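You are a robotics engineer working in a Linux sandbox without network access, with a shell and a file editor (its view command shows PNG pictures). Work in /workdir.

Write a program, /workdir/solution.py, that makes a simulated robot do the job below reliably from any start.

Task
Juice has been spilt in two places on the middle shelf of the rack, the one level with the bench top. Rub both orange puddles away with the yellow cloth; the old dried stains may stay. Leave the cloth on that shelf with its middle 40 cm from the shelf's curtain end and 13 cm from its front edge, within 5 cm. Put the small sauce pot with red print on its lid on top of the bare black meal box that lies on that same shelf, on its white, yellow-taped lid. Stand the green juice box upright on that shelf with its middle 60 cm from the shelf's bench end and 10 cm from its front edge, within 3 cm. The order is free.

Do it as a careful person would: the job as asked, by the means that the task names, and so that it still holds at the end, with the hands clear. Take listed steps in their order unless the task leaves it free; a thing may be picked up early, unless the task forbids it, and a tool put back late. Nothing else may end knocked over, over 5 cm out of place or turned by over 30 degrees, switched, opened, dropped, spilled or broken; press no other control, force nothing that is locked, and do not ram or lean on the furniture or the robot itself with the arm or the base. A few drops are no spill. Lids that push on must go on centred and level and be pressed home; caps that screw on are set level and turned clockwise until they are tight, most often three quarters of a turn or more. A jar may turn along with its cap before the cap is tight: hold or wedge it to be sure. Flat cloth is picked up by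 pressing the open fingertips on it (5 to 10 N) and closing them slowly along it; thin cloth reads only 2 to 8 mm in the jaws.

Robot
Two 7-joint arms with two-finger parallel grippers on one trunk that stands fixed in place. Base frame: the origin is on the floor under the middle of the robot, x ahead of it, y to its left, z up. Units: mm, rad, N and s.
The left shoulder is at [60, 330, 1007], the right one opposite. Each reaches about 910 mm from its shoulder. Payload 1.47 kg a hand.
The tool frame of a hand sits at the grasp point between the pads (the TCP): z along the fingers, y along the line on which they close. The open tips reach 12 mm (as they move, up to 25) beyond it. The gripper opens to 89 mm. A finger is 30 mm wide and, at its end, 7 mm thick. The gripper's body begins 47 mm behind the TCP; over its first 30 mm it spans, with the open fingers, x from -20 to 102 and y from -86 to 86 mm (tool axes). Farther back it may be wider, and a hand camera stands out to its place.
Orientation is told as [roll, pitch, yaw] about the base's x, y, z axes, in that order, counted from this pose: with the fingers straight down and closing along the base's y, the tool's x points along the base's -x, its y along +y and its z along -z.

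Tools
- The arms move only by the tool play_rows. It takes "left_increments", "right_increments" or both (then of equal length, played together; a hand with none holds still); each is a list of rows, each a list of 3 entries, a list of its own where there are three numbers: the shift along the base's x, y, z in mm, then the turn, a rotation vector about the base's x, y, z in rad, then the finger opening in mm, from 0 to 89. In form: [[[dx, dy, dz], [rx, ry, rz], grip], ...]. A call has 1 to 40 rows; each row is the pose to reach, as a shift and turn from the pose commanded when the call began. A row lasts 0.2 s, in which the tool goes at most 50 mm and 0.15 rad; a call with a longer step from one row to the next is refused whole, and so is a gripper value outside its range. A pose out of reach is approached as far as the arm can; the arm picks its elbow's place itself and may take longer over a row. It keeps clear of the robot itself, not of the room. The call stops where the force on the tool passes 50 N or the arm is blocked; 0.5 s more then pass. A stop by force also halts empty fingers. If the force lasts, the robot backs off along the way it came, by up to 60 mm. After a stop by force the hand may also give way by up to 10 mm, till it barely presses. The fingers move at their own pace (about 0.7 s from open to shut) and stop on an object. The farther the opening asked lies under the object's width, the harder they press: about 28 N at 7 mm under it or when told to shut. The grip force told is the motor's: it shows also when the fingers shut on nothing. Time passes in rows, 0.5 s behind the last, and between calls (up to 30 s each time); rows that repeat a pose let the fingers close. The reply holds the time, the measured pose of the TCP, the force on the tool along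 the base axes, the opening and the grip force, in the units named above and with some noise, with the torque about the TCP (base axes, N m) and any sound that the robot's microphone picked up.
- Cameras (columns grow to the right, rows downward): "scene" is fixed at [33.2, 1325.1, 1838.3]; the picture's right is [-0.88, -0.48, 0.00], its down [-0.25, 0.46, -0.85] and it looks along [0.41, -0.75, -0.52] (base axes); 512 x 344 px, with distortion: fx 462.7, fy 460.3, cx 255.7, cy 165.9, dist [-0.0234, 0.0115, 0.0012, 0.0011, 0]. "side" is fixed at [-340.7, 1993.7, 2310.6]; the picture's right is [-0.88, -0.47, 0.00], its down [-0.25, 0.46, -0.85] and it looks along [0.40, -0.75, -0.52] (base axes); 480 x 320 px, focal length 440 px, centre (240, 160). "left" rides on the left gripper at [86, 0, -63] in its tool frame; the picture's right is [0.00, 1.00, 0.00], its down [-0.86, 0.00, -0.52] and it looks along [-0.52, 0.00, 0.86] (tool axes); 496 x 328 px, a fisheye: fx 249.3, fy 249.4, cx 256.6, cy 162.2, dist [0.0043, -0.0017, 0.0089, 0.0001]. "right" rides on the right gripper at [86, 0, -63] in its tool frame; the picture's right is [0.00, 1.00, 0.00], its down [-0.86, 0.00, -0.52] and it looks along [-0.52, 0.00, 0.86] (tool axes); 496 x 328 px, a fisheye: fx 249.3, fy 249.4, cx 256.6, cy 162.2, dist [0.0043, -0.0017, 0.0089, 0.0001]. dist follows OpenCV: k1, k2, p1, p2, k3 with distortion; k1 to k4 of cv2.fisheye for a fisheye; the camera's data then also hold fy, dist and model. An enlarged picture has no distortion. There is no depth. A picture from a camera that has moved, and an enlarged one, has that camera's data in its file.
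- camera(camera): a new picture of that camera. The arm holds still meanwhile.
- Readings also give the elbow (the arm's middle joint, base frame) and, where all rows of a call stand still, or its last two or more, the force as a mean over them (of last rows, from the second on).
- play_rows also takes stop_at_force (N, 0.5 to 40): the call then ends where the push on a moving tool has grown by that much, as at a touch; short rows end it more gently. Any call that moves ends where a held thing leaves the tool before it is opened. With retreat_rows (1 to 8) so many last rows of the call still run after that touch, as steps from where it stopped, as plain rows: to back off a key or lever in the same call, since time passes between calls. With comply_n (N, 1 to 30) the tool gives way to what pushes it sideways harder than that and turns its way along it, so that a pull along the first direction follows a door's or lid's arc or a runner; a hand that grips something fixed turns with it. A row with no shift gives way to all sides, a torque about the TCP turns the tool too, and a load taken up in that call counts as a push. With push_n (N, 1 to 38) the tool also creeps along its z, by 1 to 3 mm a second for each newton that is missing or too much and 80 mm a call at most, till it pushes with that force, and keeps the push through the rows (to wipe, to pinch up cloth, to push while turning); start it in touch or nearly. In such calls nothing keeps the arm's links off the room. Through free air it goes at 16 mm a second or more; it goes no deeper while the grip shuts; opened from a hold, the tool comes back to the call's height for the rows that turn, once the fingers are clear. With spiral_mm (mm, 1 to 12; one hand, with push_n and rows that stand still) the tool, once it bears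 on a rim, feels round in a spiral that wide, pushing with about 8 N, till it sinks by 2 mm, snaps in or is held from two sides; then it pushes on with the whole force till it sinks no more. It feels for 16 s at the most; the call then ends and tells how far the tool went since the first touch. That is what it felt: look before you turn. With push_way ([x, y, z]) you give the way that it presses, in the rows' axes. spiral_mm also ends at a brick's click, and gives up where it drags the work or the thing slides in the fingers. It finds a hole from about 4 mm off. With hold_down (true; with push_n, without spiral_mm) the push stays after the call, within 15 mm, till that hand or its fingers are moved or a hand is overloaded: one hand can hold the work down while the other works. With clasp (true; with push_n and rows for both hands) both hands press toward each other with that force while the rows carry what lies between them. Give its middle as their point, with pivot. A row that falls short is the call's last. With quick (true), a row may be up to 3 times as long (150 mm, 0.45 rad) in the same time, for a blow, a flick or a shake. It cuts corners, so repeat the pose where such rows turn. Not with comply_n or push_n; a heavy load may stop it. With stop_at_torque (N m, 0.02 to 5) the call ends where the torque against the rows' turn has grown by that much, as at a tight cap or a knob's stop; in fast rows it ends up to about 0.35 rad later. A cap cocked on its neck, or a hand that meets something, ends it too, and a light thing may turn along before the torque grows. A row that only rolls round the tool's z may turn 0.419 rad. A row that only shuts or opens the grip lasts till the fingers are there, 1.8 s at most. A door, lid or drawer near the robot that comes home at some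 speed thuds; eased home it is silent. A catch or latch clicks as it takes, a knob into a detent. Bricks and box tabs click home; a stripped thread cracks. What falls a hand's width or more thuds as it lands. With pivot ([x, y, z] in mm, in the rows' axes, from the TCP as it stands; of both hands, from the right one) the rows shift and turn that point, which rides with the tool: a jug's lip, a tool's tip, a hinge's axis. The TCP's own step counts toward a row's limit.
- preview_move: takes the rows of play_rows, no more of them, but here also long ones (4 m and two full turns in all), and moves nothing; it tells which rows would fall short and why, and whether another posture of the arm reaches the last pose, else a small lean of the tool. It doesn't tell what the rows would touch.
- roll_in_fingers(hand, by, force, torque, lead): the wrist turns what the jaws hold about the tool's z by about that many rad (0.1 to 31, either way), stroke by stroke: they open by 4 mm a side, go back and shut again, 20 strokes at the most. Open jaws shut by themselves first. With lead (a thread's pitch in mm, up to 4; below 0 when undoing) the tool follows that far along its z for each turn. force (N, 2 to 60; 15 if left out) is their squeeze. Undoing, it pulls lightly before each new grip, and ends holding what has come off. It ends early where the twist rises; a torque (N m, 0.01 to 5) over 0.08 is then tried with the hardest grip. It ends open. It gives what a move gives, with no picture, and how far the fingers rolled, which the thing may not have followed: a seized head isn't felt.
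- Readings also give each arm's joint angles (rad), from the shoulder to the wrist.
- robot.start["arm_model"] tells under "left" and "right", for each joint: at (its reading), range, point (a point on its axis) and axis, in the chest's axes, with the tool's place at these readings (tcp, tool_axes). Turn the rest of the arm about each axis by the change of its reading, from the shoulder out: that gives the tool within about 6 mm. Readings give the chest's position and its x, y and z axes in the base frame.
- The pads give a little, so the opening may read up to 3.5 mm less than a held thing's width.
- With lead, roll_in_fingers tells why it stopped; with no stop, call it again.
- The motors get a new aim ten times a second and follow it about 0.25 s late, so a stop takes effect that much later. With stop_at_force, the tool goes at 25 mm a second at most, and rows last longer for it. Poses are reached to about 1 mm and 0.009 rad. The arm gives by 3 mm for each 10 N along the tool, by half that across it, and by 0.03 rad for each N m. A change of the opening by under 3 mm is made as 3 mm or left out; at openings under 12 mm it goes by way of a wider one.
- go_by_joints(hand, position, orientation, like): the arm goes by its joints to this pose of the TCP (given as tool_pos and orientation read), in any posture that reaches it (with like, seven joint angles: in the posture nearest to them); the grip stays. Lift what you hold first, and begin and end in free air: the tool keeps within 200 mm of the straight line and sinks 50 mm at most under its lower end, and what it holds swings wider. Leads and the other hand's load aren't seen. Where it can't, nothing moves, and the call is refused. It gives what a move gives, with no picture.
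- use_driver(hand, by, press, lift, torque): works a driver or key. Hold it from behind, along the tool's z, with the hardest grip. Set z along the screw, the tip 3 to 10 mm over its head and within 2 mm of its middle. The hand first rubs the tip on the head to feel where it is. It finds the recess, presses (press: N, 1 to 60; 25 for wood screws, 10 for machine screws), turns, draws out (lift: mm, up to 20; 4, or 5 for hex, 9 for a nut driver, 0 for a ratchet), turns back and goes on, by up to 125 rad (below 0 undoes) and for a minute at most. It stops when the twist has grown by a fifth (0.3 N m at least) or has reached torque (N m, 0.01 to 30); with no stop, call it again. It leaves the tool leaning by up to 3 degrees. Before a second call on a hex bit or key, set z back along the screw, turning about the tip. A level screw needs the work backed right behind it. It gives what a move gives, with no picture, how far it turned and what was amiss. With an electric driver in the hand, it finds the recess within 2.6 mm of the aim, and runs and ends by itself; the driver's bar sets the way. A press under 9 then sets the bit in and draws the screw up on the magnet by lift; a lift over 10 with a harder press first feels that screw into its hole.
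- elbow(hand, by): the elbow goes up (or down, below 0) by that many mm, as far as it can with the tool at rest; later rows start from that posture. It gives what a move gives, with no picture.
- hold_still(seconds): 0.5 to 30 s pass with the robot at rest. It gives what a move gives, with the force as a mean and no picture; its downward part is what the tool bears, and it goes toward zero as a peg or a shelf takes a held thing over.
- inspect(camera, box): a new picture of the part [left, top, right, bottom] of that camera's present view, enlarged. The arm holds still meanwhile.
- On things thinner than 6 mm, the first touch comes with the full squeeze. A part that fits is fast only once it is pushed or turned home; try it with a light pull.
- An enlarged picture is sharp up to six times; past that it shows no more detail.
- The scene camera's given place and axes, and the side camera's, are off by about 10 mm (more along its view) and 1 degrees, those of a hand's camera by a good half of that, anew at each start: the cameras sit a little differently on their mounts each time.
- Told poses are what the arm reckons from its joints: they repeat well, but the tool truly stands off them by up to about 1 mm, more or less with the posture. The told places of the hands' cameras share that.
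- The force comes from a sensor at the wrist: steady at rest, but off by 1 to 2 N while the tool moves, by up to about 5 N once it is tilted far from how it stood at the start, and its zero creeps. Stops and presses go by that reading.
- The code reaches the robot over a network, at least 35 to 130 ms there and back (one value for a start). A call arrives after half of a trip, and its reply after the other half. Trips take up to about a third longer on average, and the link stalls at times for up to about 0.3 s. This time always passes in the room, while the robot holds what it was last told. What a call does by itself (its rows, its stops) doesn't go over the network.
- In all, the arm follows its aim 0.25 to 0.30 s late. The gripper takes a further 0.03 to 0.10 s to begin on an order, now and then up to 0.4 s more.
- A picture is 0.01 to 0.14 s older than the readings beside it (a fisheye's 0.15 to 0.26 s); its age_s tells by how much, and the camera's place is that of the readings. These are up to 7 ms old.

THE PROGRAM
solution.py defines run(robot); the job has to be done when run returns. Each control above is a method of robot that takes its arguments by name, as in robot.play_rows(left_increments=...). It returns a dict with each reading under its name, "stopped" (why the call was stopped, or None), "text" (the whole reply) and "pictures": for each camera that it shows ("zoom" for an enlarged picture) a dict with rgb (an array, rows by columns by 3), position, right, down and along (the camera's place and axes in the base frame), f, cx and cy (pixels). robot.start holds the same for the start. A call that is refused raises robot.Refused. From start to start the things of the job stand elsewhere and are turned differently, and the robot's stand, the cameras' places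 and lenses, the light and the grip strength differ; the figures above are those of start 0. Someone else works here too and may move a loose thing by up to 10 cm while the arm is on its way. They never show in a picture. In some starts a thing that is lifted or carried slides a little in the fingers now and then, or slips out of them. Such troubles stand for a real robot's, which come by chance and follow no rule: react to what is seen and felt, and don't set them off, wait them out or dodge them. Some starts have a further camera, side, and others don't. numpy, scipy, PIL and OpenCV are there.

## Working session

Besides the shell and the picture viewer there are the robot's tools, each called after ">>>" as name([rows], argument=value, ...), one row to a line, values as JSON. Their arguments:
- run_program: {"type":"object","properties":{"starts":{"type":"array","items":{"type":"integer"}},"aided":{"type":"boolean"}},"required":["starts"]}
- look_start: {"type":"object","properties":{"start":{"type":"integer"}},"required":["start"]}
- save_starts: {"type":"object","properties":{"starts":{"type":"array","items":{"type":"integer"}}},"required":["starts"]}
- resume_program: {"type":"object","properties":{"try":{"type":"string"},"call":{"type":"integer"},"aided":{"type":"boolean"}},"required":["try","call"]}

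Start 0 reads:
time: 0.0
left_tool_pos: [316.0, 232.2, 1234.9]
left_orientation: [0.0, 0.0, 0.002]
left_wrist_force: [0.0, 0.0, 0.0]
left_moment: [0.0, 0.0, 0.0]
left_width: 88.7
left_grasp_force: 0.1
left_joint angles: [1.127, -0.586, -0.401, 1.705, -0.239, 1.974, -2.447]
left_elbow: [26.0, 449.1, 1278.0]
right_tool_pos: [390.8, -20.8, 1195.2]
right_orientation: [0.0, 0.0, -0.002]
right_wrist_force: [0.0, 0.0, 0.0]
right_moment: [0.0, 0.0, 0.0]
right_width: 88.7
right_grasp_force: 0.1
right_joint angles: [0.672, 0.01, 0.08, 1.363, 0.0, 1.766, -2.389]
right_elbow: [101.0, -292.0, 1299.1]
chest position: [-0.1, -0.1, 1007.0]
chest axes: [[1.0, -0.0002, 0.0], [0.0002, 1.0, 0.0], [0.0, 0.0, 1.0]]
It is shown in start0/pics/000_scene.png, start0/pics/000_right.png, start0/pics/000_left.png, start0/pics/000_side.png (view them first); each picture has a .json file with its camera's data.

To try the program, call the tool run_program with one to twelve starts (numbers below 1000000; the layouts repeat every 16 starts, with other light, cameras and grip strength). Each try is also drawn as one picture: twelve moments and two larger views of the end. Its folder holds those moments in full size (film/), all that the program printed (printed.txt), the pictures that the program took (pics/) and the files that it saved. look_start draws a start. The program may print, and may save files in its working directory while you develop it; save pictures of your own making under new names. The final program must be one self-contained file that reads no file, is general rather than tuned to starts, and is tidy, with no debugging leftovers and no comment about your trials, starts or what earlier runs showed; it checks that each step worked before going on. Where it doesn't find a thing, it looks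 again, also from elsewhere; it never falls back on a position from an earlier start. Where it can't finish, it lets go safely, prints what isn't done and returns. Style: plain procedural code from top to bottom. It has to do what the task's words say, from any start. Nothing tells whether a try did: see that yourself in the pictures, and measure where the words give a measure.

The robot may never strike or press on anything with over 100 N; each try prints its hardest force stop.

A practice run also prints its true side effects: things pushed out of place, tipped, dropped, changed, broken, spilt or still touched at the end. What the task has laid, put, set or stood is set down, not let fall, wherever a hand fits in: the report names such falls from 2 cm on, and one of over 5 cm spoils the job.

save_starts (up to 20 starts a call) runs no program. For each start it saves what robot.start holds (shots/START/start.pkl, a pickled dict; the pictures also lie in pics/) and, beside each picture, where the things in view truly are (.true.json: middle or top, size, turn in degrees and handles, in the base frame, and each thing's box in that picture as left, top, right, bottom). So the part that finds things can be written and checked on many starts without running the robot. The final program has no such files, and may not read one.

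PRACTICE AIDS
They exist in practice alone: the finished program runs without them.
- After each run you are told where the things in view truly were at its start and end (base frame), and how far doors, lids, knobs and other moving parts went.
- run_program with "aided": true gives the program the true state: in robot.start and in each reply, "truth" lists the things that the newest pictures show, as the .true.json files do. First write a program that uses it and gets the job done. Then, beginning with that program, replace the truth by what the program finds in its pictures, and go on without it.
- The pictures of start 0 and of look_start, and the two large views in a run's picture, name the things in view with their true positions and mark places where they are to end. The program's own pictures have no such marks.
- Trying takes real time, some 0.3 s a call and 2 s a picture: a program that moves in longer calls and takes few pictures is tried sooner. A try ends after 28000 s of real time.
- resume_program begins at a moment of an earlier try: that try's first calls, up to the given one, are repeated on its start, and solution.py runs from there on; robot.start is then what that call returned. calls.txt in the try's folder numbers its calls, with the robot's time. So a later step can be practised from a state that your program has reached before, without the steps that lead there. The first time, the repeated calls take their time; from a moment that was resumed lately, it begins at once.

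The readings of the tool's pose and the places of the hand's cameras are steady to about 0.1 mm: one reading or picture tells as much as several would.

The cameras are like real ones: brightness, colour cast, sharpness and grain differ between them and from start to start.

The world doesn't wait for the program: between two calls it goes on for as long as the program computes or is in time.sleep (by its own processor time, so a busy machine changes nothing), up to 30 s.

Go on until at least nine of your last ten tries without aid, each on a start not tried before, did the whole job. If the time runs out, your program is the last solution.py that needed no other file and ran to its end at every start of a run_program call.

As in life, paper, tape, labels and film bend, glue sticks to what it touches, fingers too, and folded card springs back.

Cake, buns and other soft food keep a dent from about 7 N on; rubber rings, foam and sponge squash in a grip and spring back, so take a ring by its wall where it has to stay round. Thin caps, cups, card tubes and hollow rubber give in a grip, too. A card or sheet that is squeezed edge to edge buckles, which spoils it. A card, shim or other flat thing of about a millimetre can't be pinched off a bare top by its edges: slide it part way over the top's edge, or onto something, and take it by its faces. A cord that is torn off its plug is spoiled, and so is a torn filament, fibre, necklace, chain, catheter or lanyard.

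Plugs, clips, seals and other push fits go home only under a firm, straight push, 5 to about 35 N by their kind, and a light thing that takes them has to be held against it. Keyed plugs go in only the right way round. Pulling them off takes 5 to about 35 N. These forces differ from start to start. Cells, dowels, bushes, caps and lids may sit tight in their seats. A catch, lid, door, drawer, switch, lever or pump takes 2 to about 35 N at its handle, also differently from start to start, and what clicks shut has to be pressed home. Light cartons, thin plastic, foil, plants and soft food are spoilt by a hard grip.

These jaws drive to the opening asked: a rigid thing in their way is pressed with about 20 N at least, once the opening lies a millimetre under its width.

```bash
cd /workdir; ls -laR . | head -50; cat start0/pics/*.json; nproc; free -g; python3 -c "import cv2, numpy, scipy; print(cv2.__version__, numpy.__version__, scipy.__version__)"; pip list 2>/dev/null
```

```text
.:
total 16
drwxr-xr-x  4 agent agent 4096 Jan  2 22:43 .
drwxr-xr-x 22 root  root  4096 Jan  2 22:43 ..
drwxr-xr-x  2 agent agent 4096 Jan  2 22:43 pics
drwxr-xr-x  3 agent agent 4096 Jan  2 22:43 start0

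./pics:
total 8
drwxr-xr-x 2 agent agent 4096 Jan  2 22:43 .
drwxr-xr-x 4 agent agent 4096 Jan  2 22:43 ..

./start0:
total 12
drwxr-xr-x 3 agent agent 4096 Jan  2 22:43 .
drwxr-xr-x 4 agent agent 4096 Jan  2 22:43 ..
drwxr-xr-x 2 agent agent 4096 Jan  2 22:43 pics

./start0/pics:
total 1012
drwxr-xr-x 2 agent agent   4096 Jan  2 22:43 .
drwxr-xr-x 3 agent agent   4096 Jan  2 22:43 ..
-rw-r--r-- 1 agent agent    270 Jan  1  1970 000_left.json
-rw-r--r-- 1 agent agent 226637 Jan  1  1970 000_left.png
-rw-r--r-- 1 agent agent    271 Jan  1  1970 000_right.json
-rw-r--r-- 1 agent agent 251138 Jan  1  1970 000_right.png
-rw-r--r-- 1 agent agent    273 Jan  1  1970 000_scene.json
-rw-r--r-- 1 agent agent 285112 Jan  1  1970 000_scene.png
-rw-r--r-- 1 agent agent    198 Jan  1  1970 000_side.json
-rw-r--r-- 1 agent agent 240741 Jan  1  1970 000_side.png
{"position": [229.7, 232.7, 1297.9], "right": [-0.0003, 1.0, -0.0007], "down": [0.8563, 0.0007, 0.5166], "along": [0.5166, -0.0004, -0.8563], "f": 249.3, "cx": 256.6, "cy": 162.2, "fy": 249.4, "dist": [0.0043, -0.0017, 0.0089, 0.0001], "model": "fisheye", "age_s": 0.18}{"position": [304.4, -21.1, 1258.4], "right": [0.0017, 1.0, -0.0008], "down": [0.8567, -0.0011, 0.5158], "along": [0.5158, -0.0015, -0.8567], "f": 249.3, "cx": 256.6, "cy": 162.2, "fy": 249.4, "dist": [0.0043, -0.0017, 0.0089, 0.0001], "model": "fisheye", "age_s": 0.233}{"position": [33.2, 1325.1, 1838.3], "right": [-0.8759, -0.4824, 0.0], "down": [-0.2528, 0.459, -0.8517], "along": [0.4109, -0.746, -0.5241], "f": 462.7, "cx": 255.7, "cy": 165.9, "fy": 460.3, "dist": [-0.0234, 0.0115, 0.0012, 0.0011, 0], "model": "radial", "age_s": 0.042}{"position": [-340.7, 1993.7, 2310.6], "right": [-0.8825, -0.4704, 0.0], "down": [-0.2459, 0.4613, -0.8525], "along": [0.401, -0.7523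, -0.5227], "f": 439.6, "cx": 240.0, "cy": 160.0, "age_s": 0.027}2
               total        used        free      shared  buff/cache   available
Mem:               3           0           3           0           0           3
Swap:              0           0           0
4.12.0 2.3.5 1.16.1
```

View /workdir/start0/pics/000_scene.png

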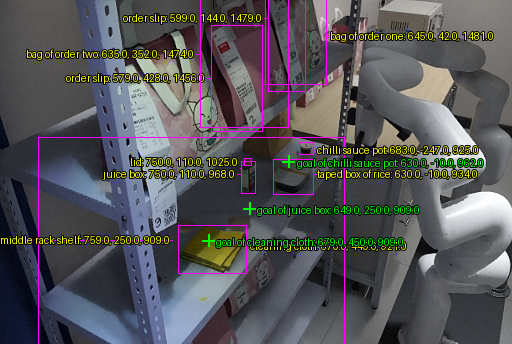

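View /workdir/start0/pics/000_right.png

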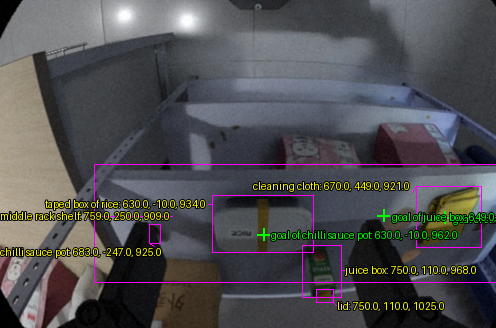

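View /workdir/start0/pics/000_left.png

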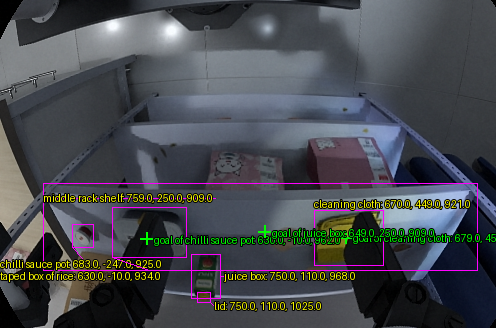

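View /workdir/start0/pics/000_side.png

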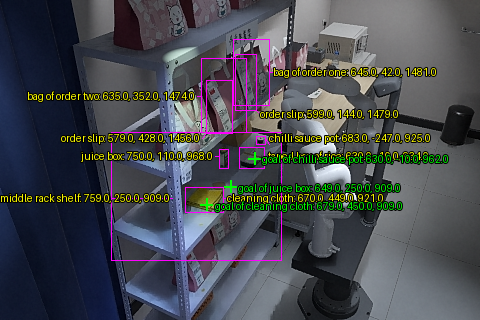

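>>> save_starts(starts=[0,1,2,3,4,5,6,7,8,9,10,11,12,13,14,15])

```text
shots/0: start.pkl, pics/000_scene.true.json, pics/000_right.true.json, pics/000_left.true.json, pics/000_side.true.json
shots/1: start.pkl, pics/000_scene.true.json, pics/000_right.true.json, pics/000_left.true.json, pics/000_side.true.json
shots/2: start.pkl, pics/000_scene.true.json, pics/000_right.true.json, pics/000_left.true.json, pics/000_side.true.json
shots/3: start.pkl, pics/000_scene.true.json, pics/000_right.true.json, pics/000_left.true.json, pics/000_side.true.json
shots/4: start.pkl, pics/000_scene.true.json, pics/000_right.true.json, pics/000_left.true.json, pics/000_side.true.json
shots/5: start.pkl, pics/000_scene.true.json, pics/000_right.true.json, pics/000_left.true.json, pics/000_side.true.json
shots/6: start.pkl, pics/000_scene.true.json, pics/000_right.true.json, pics/000_left.true.json, pics/000_side.true.json
shots/7: start.pkl, pics/000_scene.true.json, pics/000_right.true.json, pics/000_left.true.json, pics/000_side.true.json
shots/8: start.pkl, pics/000_scene.true.json, pics/000_right.true.json, pics/000_left.true.json, pics/000_side.true.json
shots/9: start.pkl, pics/000_scene.true.json, pics/000_right.true.json, pics/000_left.true.json, pics/000_side.true.json
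shots/10: start.pkl, pics/000_scene.true.json, pics/000_right.true.json, pics/000_left.true.json, pics/000_side.true.json
shots/11: start.pkl, pics/000_scene.true.json, pics/000_right.true.json, pics/000_left.true.json, pics/000_side.true.json
shots/12: start.pkl, pics/000_scene.true.json, pics/000_right.true.json, pics/000_left.true.json, pics/000_side.true.json
shots/13: start.pkl, pics/000_scene.true.json, pics/000_right.true.json, pics/000_left.true.json, pics/000_side.true.json
shots/14: start.pkl, pics/000_scene.true.json, pics/000_right.true.json, pics/000_left.true.json, pics/000_side.true.json
shots/15: start.pkl, pics/000_scene.true.json, pics/000_right.true.json, pics/000_left.true.json, pics/000_side.true.json
```

```bash
cd /workdir; ls shots/0 shots/0/pics; for c in scene right left side; do cat shots/0/pics/000_$c.true.json; echo; done; python3 -c "
import pickle
d=pickle.load(open('shots/0/start.pkl','rb'))
for k,v in d.items():
    if k=='pictures':
        for c,p in v.items(): print(c,{a:(b if a!='rgb' else b.shape) for a,b in p.items()})
    else: print(k,':',v)
"
```

```text
shots/0:
pics
start.pkl

shots/0/pics:
000_left.json
000_left.png
000_left.true.json
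000_right.json
000_right.png
000_right.true.json
000_scene.json
000_scene.png
000_scene.true.json
000_side.json
000_side.png
000_side.true.json
{"time_s": 0.0, "things": [{"name": "cleaning cloth", "centre": [670.0, 449.0, 921.0], "corners": [[746.0, 383.0, 912.0], [742.0, 527.0, 916.0], [581.0, 504.0, 923.0], [607.0, 371.0, 946.0]], "top_z": 946.0, "own_corners": [[591.0, 517.0, 912.0], [588.0, 503.0, 918.0], [581.0, 504.0, 923.0], [600.0, 517.0, 930.0]], "lies_open": 0.29, "box": [178, 225, 246, 273]}, {"name": "middle rack shelf", "top": [759.0, 250.0, 909.0], "size": [1110.0, 388.0], "yaw": -90.0, "box": [38, 137, 344, 346]}, {"name": "chilli sauce pot", "centre": [683.0, -247.0, 925.0], "size": [54.0, 54.0, 32.0], "yaw": 129.0, "tilt": 0, "foot_top_z": [909.0, 941.0], "box": [299, 142, 313, 154]}, {"name": "taped box of rice", "centre": [630.0, -10.0, 934.0], "size": [171.0, 110.0, 50.0], "yaw": -90.0, "tilt": 0, "foot_top_z": [909.0, 960.0], "box": [273, 159, 313, 194]}, {"name": "juice box", "centre": [750.0, 110.0, 968.0], "size": [48.0, 38.0, 118.0], "yaw": -90.0, "tilt": 0, "foot_top_z": [909.0, 1027.0], "box": [241, 161, 255, 193]}, {"name": "bag of order one", "centre": [645.0, 42.0, 1481.0], "corners": [[733.0, 161.0, 1358.0], [584.0, 174.0, 1359.0], [562.0, -80.0, 1354.0], [711.0, -93.0, 1357.0]], "top_z": 1686.0, "box": [265, -14, 326, 84]}, {"name": "order slip", "centre": [599.0, 144.0, 1479.0], "corners": [[650.0, 162.0, 1582.0], [554.0, 189.0, 1351.0], [546.0, 127.0, 1358.0], [641.0, 106.0, 1605.0]], "top_z": 1605.0, "own_corners": [[554.0, 189.0, 1351.0], [546.0, 127.0, 1358.0], [641.0, 106.0, 1605.0], [648.0, 162.0, 1593.0]], "lies_open": 0.44, "box": [268, -9, 305, 91]}, {"name": "order slip", "centre": [579.0, 428.0, 1456.0], "corners": [[626.0, 414.0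, 1577.0], [625.0, 473.0, 1572.0], [550.0, 436.0, 1334.0], [550.0, 374.0, 1339.0]], "top_z": 1577.0, "own_corners": [[550.0, 436.0, 1334.0], [550.0, 374.0, 1339.0], [626.0, 414.0, 1577.0], [625.0, 473.0, 1572.0]], "lies_open": 0.37, "box": [211, 25, 262, 131]}, {"name": "bag of order two", "centre": [635.0, 352.0, 1474.0], "corners": [[708.0, 202.0, 1357.0], [712.0, 476.0, 1357.0], [562.0, 478.0, 1358.0], [558.0, 204.0, 1356.0]], "top_z": 1644.0, "box": [200, -13, 288, 127]}, {"name": "lid", "centre": [750.0, 110.0, 1025.0], "size": [27.0, 27.0, 11.0], "yaw": -90.0, "tilt": 0, "foot_top_z": [1019.0, 1030.0], "box": [244, 158, 251, 165]}]}
{"time_s": 0.0, "things": [{"name": "cleaning cloth", "centre": [670.0, 449.0, 921.0], "corners": [[746.0, 383.0, 912.0], [742.0, 527.0, 916.0], [581.0, 504.0, 923.0], [607.0, 371.0, 946.0]], "top_z": 946.0, "own_corners": [[591.0, 517.0, 912.0], [588.0, 503.0, 918.0], [581.0, 504.0, 923.0], [600.0, 517.0, 930.0]], "lies_open": 0.29, "box": [416, 186, 481, 247]}, {"name": "middle rack shelf", "top": [759.0, 250.0, 909.0], "size": [1110.0, 388.0], "yaw": -90.0, "box": [94, 164, 539, 282]}, {"name": "chilli sauce pot", "centre": [683.0, -247.0, 925.0], "size": [54.0, 54.0, 32.0], "yaw": 129.0, "tilt": 0, "foot_top_z": [909.0, 941.0], "box": [149, 224, 160, 243]}, {"name": "taped box of rice", "centre": [630.0, -10.0, 934.0], "size": [171.0, 110.0, 50.0], "yaw": -90.0, "tilt": 0, "foot_top_z": [909.0, 960.0], "box": [212, 195, 313, 252]}, {"name": "juice box", "centre": [750.0, 110.0, 968.0], "size": [48.0, 38.0, 118.0], "yaw": -90.0, "tilt": 0, "foot_top_z": [909.0, 1027.0], "box": [302, 245, 341, 297]}, {"name": "bag of order one", "centre": [645.0, 42.0, 1481.0], "corners": [[733.0, 161.0, 1358.0], [584.0, 174.0, 1359.0], [562.0, -80.0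, 1354.0], [711.0, -93.0, 1357.0]], "top_z": 1686.0}, {"name": "order slip", "centre": [599.0, 144.0, 1479.0], "corners": [[650.0, 162.0, 1582.0], [554.0, 189.0, 1351.0], [546.0, 127.0, 1358.0], [641.0, 106.0, 1605.0]], "top_z": 1605.0, "own_corners": [[554.0, 189.0, 1351.0], [546.0, 127.0, 1358.0], [641.0, 106.0, 1605.0], [648.0, 162.0, 1593.0]], "lies_open": 0.44}, {"name": "order slip", "centre": [579.0, 428.0, 1456.0], "corners": [[626.0, 414.0, 1577.0], [625.0, 473.0, 1572.0], [550.0, 436.0, 1334.0], [550.0, 374.0, 1339.0]], "top_z": 1577.0, "own_corners": [[550.0, 436.0, 1334.0], [550.0, 374.0, 1339.0], [626.0, 414.0, 1577.0], [625.0, 473.0, 1572.0]], "lies_open": 0.37}, {"name": "bag of order two", "centre": [635.0, 352.0, 1474.0], "corners": [[708.0, 202.0, 1357.0], [712.0, 476.0, 1357.0], [562.0, 478.0, 1358.0], [558.0, 204.0, 1356.0]], "top_z": 1644.0}, {"name": "lid", "centre": [750.0, 110.0, 1025.0], "size": [27.0, 27.0, 11.0], "yaw": -90.0, "tilt": 0, "foot_top_z": [1019.0, 1030.0], "box": [316, 289, 333, 302]}]}
{"time_s": 0.0, "things": [{"name": "cleaning cloth", "centre": [670.0, 449.0, 921.0], "corners": [[746.0, 383.0, 912.0], [742.0, 527.0, 916.0], [581.0, 504.0, 923.0], [607.0, 371.0, 946.0]], "top_z": 946.0, "own_corners": [[591.0, 517.0, 912.0], [588.0, 503.0, 918.0], [581.0, 504.0, 923.0], [600.0, 517.0, 930.0]], "lies_open": 0.29, "box": [314, 210, 383, 265]}, {"name": "middle rack shelf", "top": [759.0, 250.0, 909.0], "size": [1110.0, 388.0], "yaw": -90.0, "box": [43, 183, 477, 270]}, {"name": "chilli sauce pot", "centre": [683.0, -247.0, 925.0], "size": [54.0, 54.0, 32.0], "yaw": 129.0, "tilt": 0, "foot_top_z": [909.0, 941.0], "box": [72, 224, 93, 247]}, {"name": "taped box of rice", "centre": [630.0, -10.0, 934.0], "size": [171.0, 110.0, 50.0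], "yaw": -90.0, "tilt": 0, "foot_top_z": [909.0, 960.0], "box": [112, 207, 186, 257]}, {"name": "juice box", "centre": [750.0, 110.0, 968.0], "size": [48.0, 38.0, 118.0], "yaw": -90.0, "tilt": 0, "foot_top_z": [909.0, 1027.0], "box": [191, 254, 220, 298]}, {"name": "bag of order one", "centre": [645.0, 42.0, 1481.0], "corners": [[733.0, 161.0, 1358.0], [584.0, 174.0, 1359.0], [562.0, -80.0, 1354.0], [711.0, -93.0, 1357.0]], "top_z": 1686.0}, {"name": "order slip", "centre": [599.0, 144.0, 1479.0], "corners": [[650.0, 162.0, 1582.0], [554.0, 189.0, 1351.0], [546.0, 127.0, 1358.0], [641.0, 106.0, 1605.0]], "top_z": 1605.0, "own_corners": [[554.0, 189.0, 1351.0], [546.0, 127.0, 1358.0], [641.0, 106.0, 1605.0], [648.0, 162.0, 1593.0]], "lies_open": 0.44}, {"name": "order slip", "centre": [579.0, 428.0, 1456.0], "corners": [[626.0, 414.0, 1577.0], [625.0, 473.0, 1572.0], [550.0, 436.0, 1334.0], [550.0, 374.0, 1339.0]], "top_z": 1577.0, "own_corners": [[550.0, 436.0, 1334.0], [550.0, 374.0, 1339.0], [626.0, 414.0, 1577.0], [625.0, 473.0, 1572.0]], "lies_open": 0.37}, {"name": "bag of order two", "centre": [635.0, 352.0, 1474.0], "corners": [[708.0, 202.0, 1357.0], [712.0, 476.0, 1357.0], [562.0, 478.0, 1358.0], [558.0, 204.0, 1356.0]], "top_z": 1644.0}, {"name": "lid", "centre": [750.0, 110.0, 1025.0], "size": [27.0, 27.0, 11.0], "yaw": -90.0, "tilt": 0, "foot_top_z": [1019.0, 1030.0], "box": [197, 292, 210, 302]}]}
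{"time_s": 0.0, "things": [{"name": "cleaning cloth", "centre": [670.0, 449.0, 921.0], "corners": [[746.0, 383.0, 912.0], [742.0, 527.0, 916.0], [581.0, 504.0, 923.0], [607.0, 371.0, 946.0]], "top_z": 946.0, "own_corners": [[591.0, 517.0, 912.0], [588.0, 503.0, 918.0], [581.0, 504.0, 923.0], [600.0, 517.0, 930.0]], "lies_open": 0.29, "box": [185, 187, 223, 212]}, {"name": "middle rack shelf", "top": [759.0, 250.0, 909.0], "size": [1110.0, 388.0], "yaw": -90.0, "box": [111, 132, 281, 260]}, {"name": "chilli sauce pot", "centre": [683.0, -247.0, 925.0], "size": [54.0, 54.0, 32.0], "yaw": 129.0, "tilt": 0, "foot_top_z": [909.0, 941.0], "box": [256, 136, 265, 144]}, {"name": "taped box of rice", "centre": [630.0, -10.0, 934.0], "size": [171.0, 110.0, 50.0], "yaw": -90.0, "tilt": 0, "foot_top_z": [909.0, 960.0], "box": [239, 147, 264, 168]}, {"name": "juice box", "centre": [750.0, 110.0, 968.0], "size": [48.0, 38.0, 118.0], "yaw": -90.0, "tilt": 0, "foot_top_z": [909.0, 1027.0], "box": [219, 149, 228, 168]}, {"name": "bag of order one", "centre": [645.0, 42.0, 1481.0], "corners": [[733.0, 161.0, 1358.0], [584.0, 174.0, 1359.0], [562.0, -80.0, 1354.0], [711.0, -93.0, 1357.0]], "top_z": 1686.0, "box": [233, 39, 269, 105]}, {"name": "order slip", "centre": [599.0, 144.0, 1479.0], "corners": [[650.0, 162.0, 1582.0], [554.0, 189.0, 1351.0], [546.0, 127.0, 1358.0], [641.0, 106.0, 1605.0]], "top_z": 1605.0, "own_corners": [[554.0, 189.0, 1351.0], [546.0, 127.0, 1358.0], [641.0, 106.0, 1605.0], [648.0, 162.0, 1593.0]], "lies_open": 0.44, "box": [235, 54, 256, 110]}, {"name": "order slip", "centre": [579.0, 428.0, 1456.0], "corners": [[626.0, 414.0, 1577.0], [625.0, 473.0, 1572.0], [550.0, 436.0, 1334.0], [550.0, 374.0, 1339.0]], "top_z": 1577.0, "own_corners": [[550.0, 436.0, 1334.0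], [550.0, 374.0, 1339.0], [626.0, 414.0, 1577.0], [625.0, 473.0, 1572.0]], "lies_open": 0.37, "box": [206, 80, 232, 133]}, {"name": "bag of order two", "centre": [635.0, 352.0, 1474.0], "corners": [[708.0, 202.0, 1357.0], [712.0, 476.0, 1357.0], [562.0, 478.0, 1358.0], [558.0, 204.0, 1356.0]], "top_z": 1644.0, "box": [201, 58, 246, 132]}, {"name": "lid", "centre": [750.0, 110.0, 1025.0], "size": [27.0, 27.0, 11.0], "yaw": -90.0, "tilt": 0, "foot_top_z": [1019.0, 1030.0]}]}
stopped : None
text : time: 0.0
left_tool_pos: [316.0, 232.2, 1234.9]
left_orientation: [0.0, 0.0, 0.002]
left_wrist_force: [0.0, 0.0, 0.0]
left_moment: [0.0, 0.0, 0.0]
left_width: 88.7
left_grasp_force: 0.1
left_joint angles: [1.127, -0.586, -0.401, 1.705, -0.239, 1.974, -2.447]
left_elbow: [26.0, 449.1, 1278.0]
right_tool_pos: [390.8, -20.8, 1195.2]
right_orientation: [0.0, 0.0, -0.002]
right_wrist_force: [0.0, 0.0, 0.0]
right_moment: [0.0, 0.0, 0.0]
right_width: 88.7
right_grasp_force: 0.1
right_joint angles: [0.672, 0.01, 0.08, 1.363, 0.0, 1.766, -2.389]
right_elbow: [101.0, -292.0, 1299.1]
chest position: [-0.1, -0.1, 1007.0]
chest axes: [[1.0, -0.0002, 0.0], [0.0002, 1.0, 0.0], [0.0, 0.0, 1.0]]
time : 0.0
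left_tool_pos : [316.0, 232.2, 1234.9]
left_orientation : [0.0, 0.0, 0.002]
left_wrist_force : [0.0, 0.0, 0.0]
left_moment : [0.0, 0.0, 0.0]
left_width : 88.7
left_grasp_force : 0.1
left_joint angles : [1.127, -0.586, -0.401, 1.705, -0.239, 1.974, -2.447]
left_elbow : [26.0, 449.1, 1278.0]
right_tool_pos : [390.8, -20.8, 1195.2]
right_orientation : [0.0, 0.0, -0.002]
right_wrist_force : [0.0, 0.0, 0.0]
right_moment : [0.0, 0.0, 0.0]
right_width : 88.7
right_grasp_force : 0.1
right_joint angles : [0.672, 0.01, 0.08, 1.363, 0.0, 1.766, -2.389]
right_elbow : [101.0, -292.0, 1299.1]
chest position : [-0.1, -0.1, 1007.0]
chest axes : [[1.0, -0.0002, 0.0], [0.0002, 1.0, 0.0], [0.0, 0.0, 1.0]]
scene {'position': array([  33.2, 1325.1, 1838.3]), 'right': array([-0.8759, -0.4824,  0.    ]), 'down': array([-0.2528,  0.459 , -0.8517]), 'along': array([ 0.4109, -0.746 , -0.5241]), 'f': 462.7, 'cx': 255.7, 'cy': 165.9, 'fy': 460.3, 'dist': array([-0.0234,  0.0115,  0.0012,  0.0011,  0.    ]), 'model': 'radial', 'age_s': 0.042, 'rgb': (344, 512, 3)}
right {'position': array([ 304.4,  -21.1, 1258.4]), 'right': array([ 1.7e-03,  1.0e+00, -8.0e-04]), 'down': array([ 0.8567, -0.0011,  0.5158]), 'along': array([ 0.5158, -0.0015, -0.8567]), 'f': 249.3, 'cx': 256.6, 'cy': 162.2, 'fy': 249.4, 'dist': array([ 0.0043, -0.0017,  0.0089,  0.0001]), 'model': 'fisheye', 'age_s': 0.233, 'rgb': (328, 496, 3)}
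left {'position': array([ 229.7,  232.7, 1297.9]), 'right': array([-3.e-04,  1.e+00, -7.e-04]), 'down': array([8.563e-01, 7.000e-04, 5.166e-01]), 'along': array([ 5.166e-01, -4.000e-04, -8.563e-01]), 'f': 249.3, 'cx': 256.6, 'cy': 162.2, 'fy': 249.4, 'dist': array([ 0.0043, -0.0017,  0.0089,  0.0001]), 'model': 'fisheye', 'age_s': 0.18, 'rgb': (328, 496, 3)}
side {'position': array([-340.7, 1993.7, 2310.6]), 'right': array([-0.8825, -0.4704,  0.    ]), 'down': array([-0.2459,  0.4613, -0.8525]), 'along': array([ 0.401 , -0.7523, -0.5227]), 'f': 439.6, 'cx': 240.0, 'cy': 160.0, 'age_s': 0.027, 'rgb': (320, 480, 3)}
arm_model : {'left': {'at': [1.12818, -0.58661, -0.4016, 1.70519, -0.23841, 1.97449, -2.44713], 'range': [[-3.05433, 3.05433], [-2.02458, 2.05949], [-3.05433, 3.05433], [-0.05236, 3.15905], [-3.05433, 3.05433], [-1.65806, 3.10669], [-3.05433, 3.05433]], 'point': [[60.0, 330.0, 0.0], [60.0, 330.0, 0.0], [-9.5, 476.6, 244.0], [26.3, 449.0, 270.8], [257.4, 280.7, 474.7], [257.4, 280.7, 474.7], [315.9, 232.2, 377.7]], 'axis': [[0.0, 0.0, -1.0], [0.9037, 0.4282, 0.0], [0.2371, -0.5003, -0.8328], [0.6923, 0.6884, -0.2164], [-0.7071, 0.5876, -0.3933], [0.6389, 0.7693, 0.0008], [-0.0008, -0.0003, 1.0]], 'slides': [False, False, False, False, False, False, False], 'tcp': [316.1, 232.2, 228.0], 'tool_axes': [[-1.0, -0.0014, -0.0008], [-0.0014, 1.0, 0.0003], [0.0008, 0.0003, -1.0]]}, 'right': {'at': [0.67125, 0.01134, 0.08081, 1.36397, -0.00087, 1.7661, -2.38901], 'range': [[-3.05433, 3.05433], [-2.02458, 2.05949], [-3.05433, 3.05433], [-0.05236, 3.15905], [-3.05433, 3.05433], [-1.65806, 3.10669], [-3.05433, 3.05433]], 'point': [[60.0, -330.0, 0.0], [60.0, -330.0, 0.0], [62.6, -327.9, 293.0], [100.9, -292.1, 292.4], [335.4, -72.9, 435.0], [335.4, -72.9, 435.0], [390.9, -21.0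, 338.0]], 'axis': [[0.0, 0.0, 1.0], [-0.622, 0.783, 0.0], [0.0088, 0.007, 0.9999], [-0.6832, 0.7303, 0.0009], [0.7165, 0.67, 0.1944], [-0.683, 0.7304, 0.0001], [0.0002, 0.0003, -1.0]], 'slides': [False, False, False, False, False, False, False], 'tcp': [390.9, -21.0, 188.2], 'tool_axes': [[-1.0, 0.0007, -0.0002], [0.0007, 1.0, 0.0003], [0.0002, 0.0003, -1.0]]}}
```

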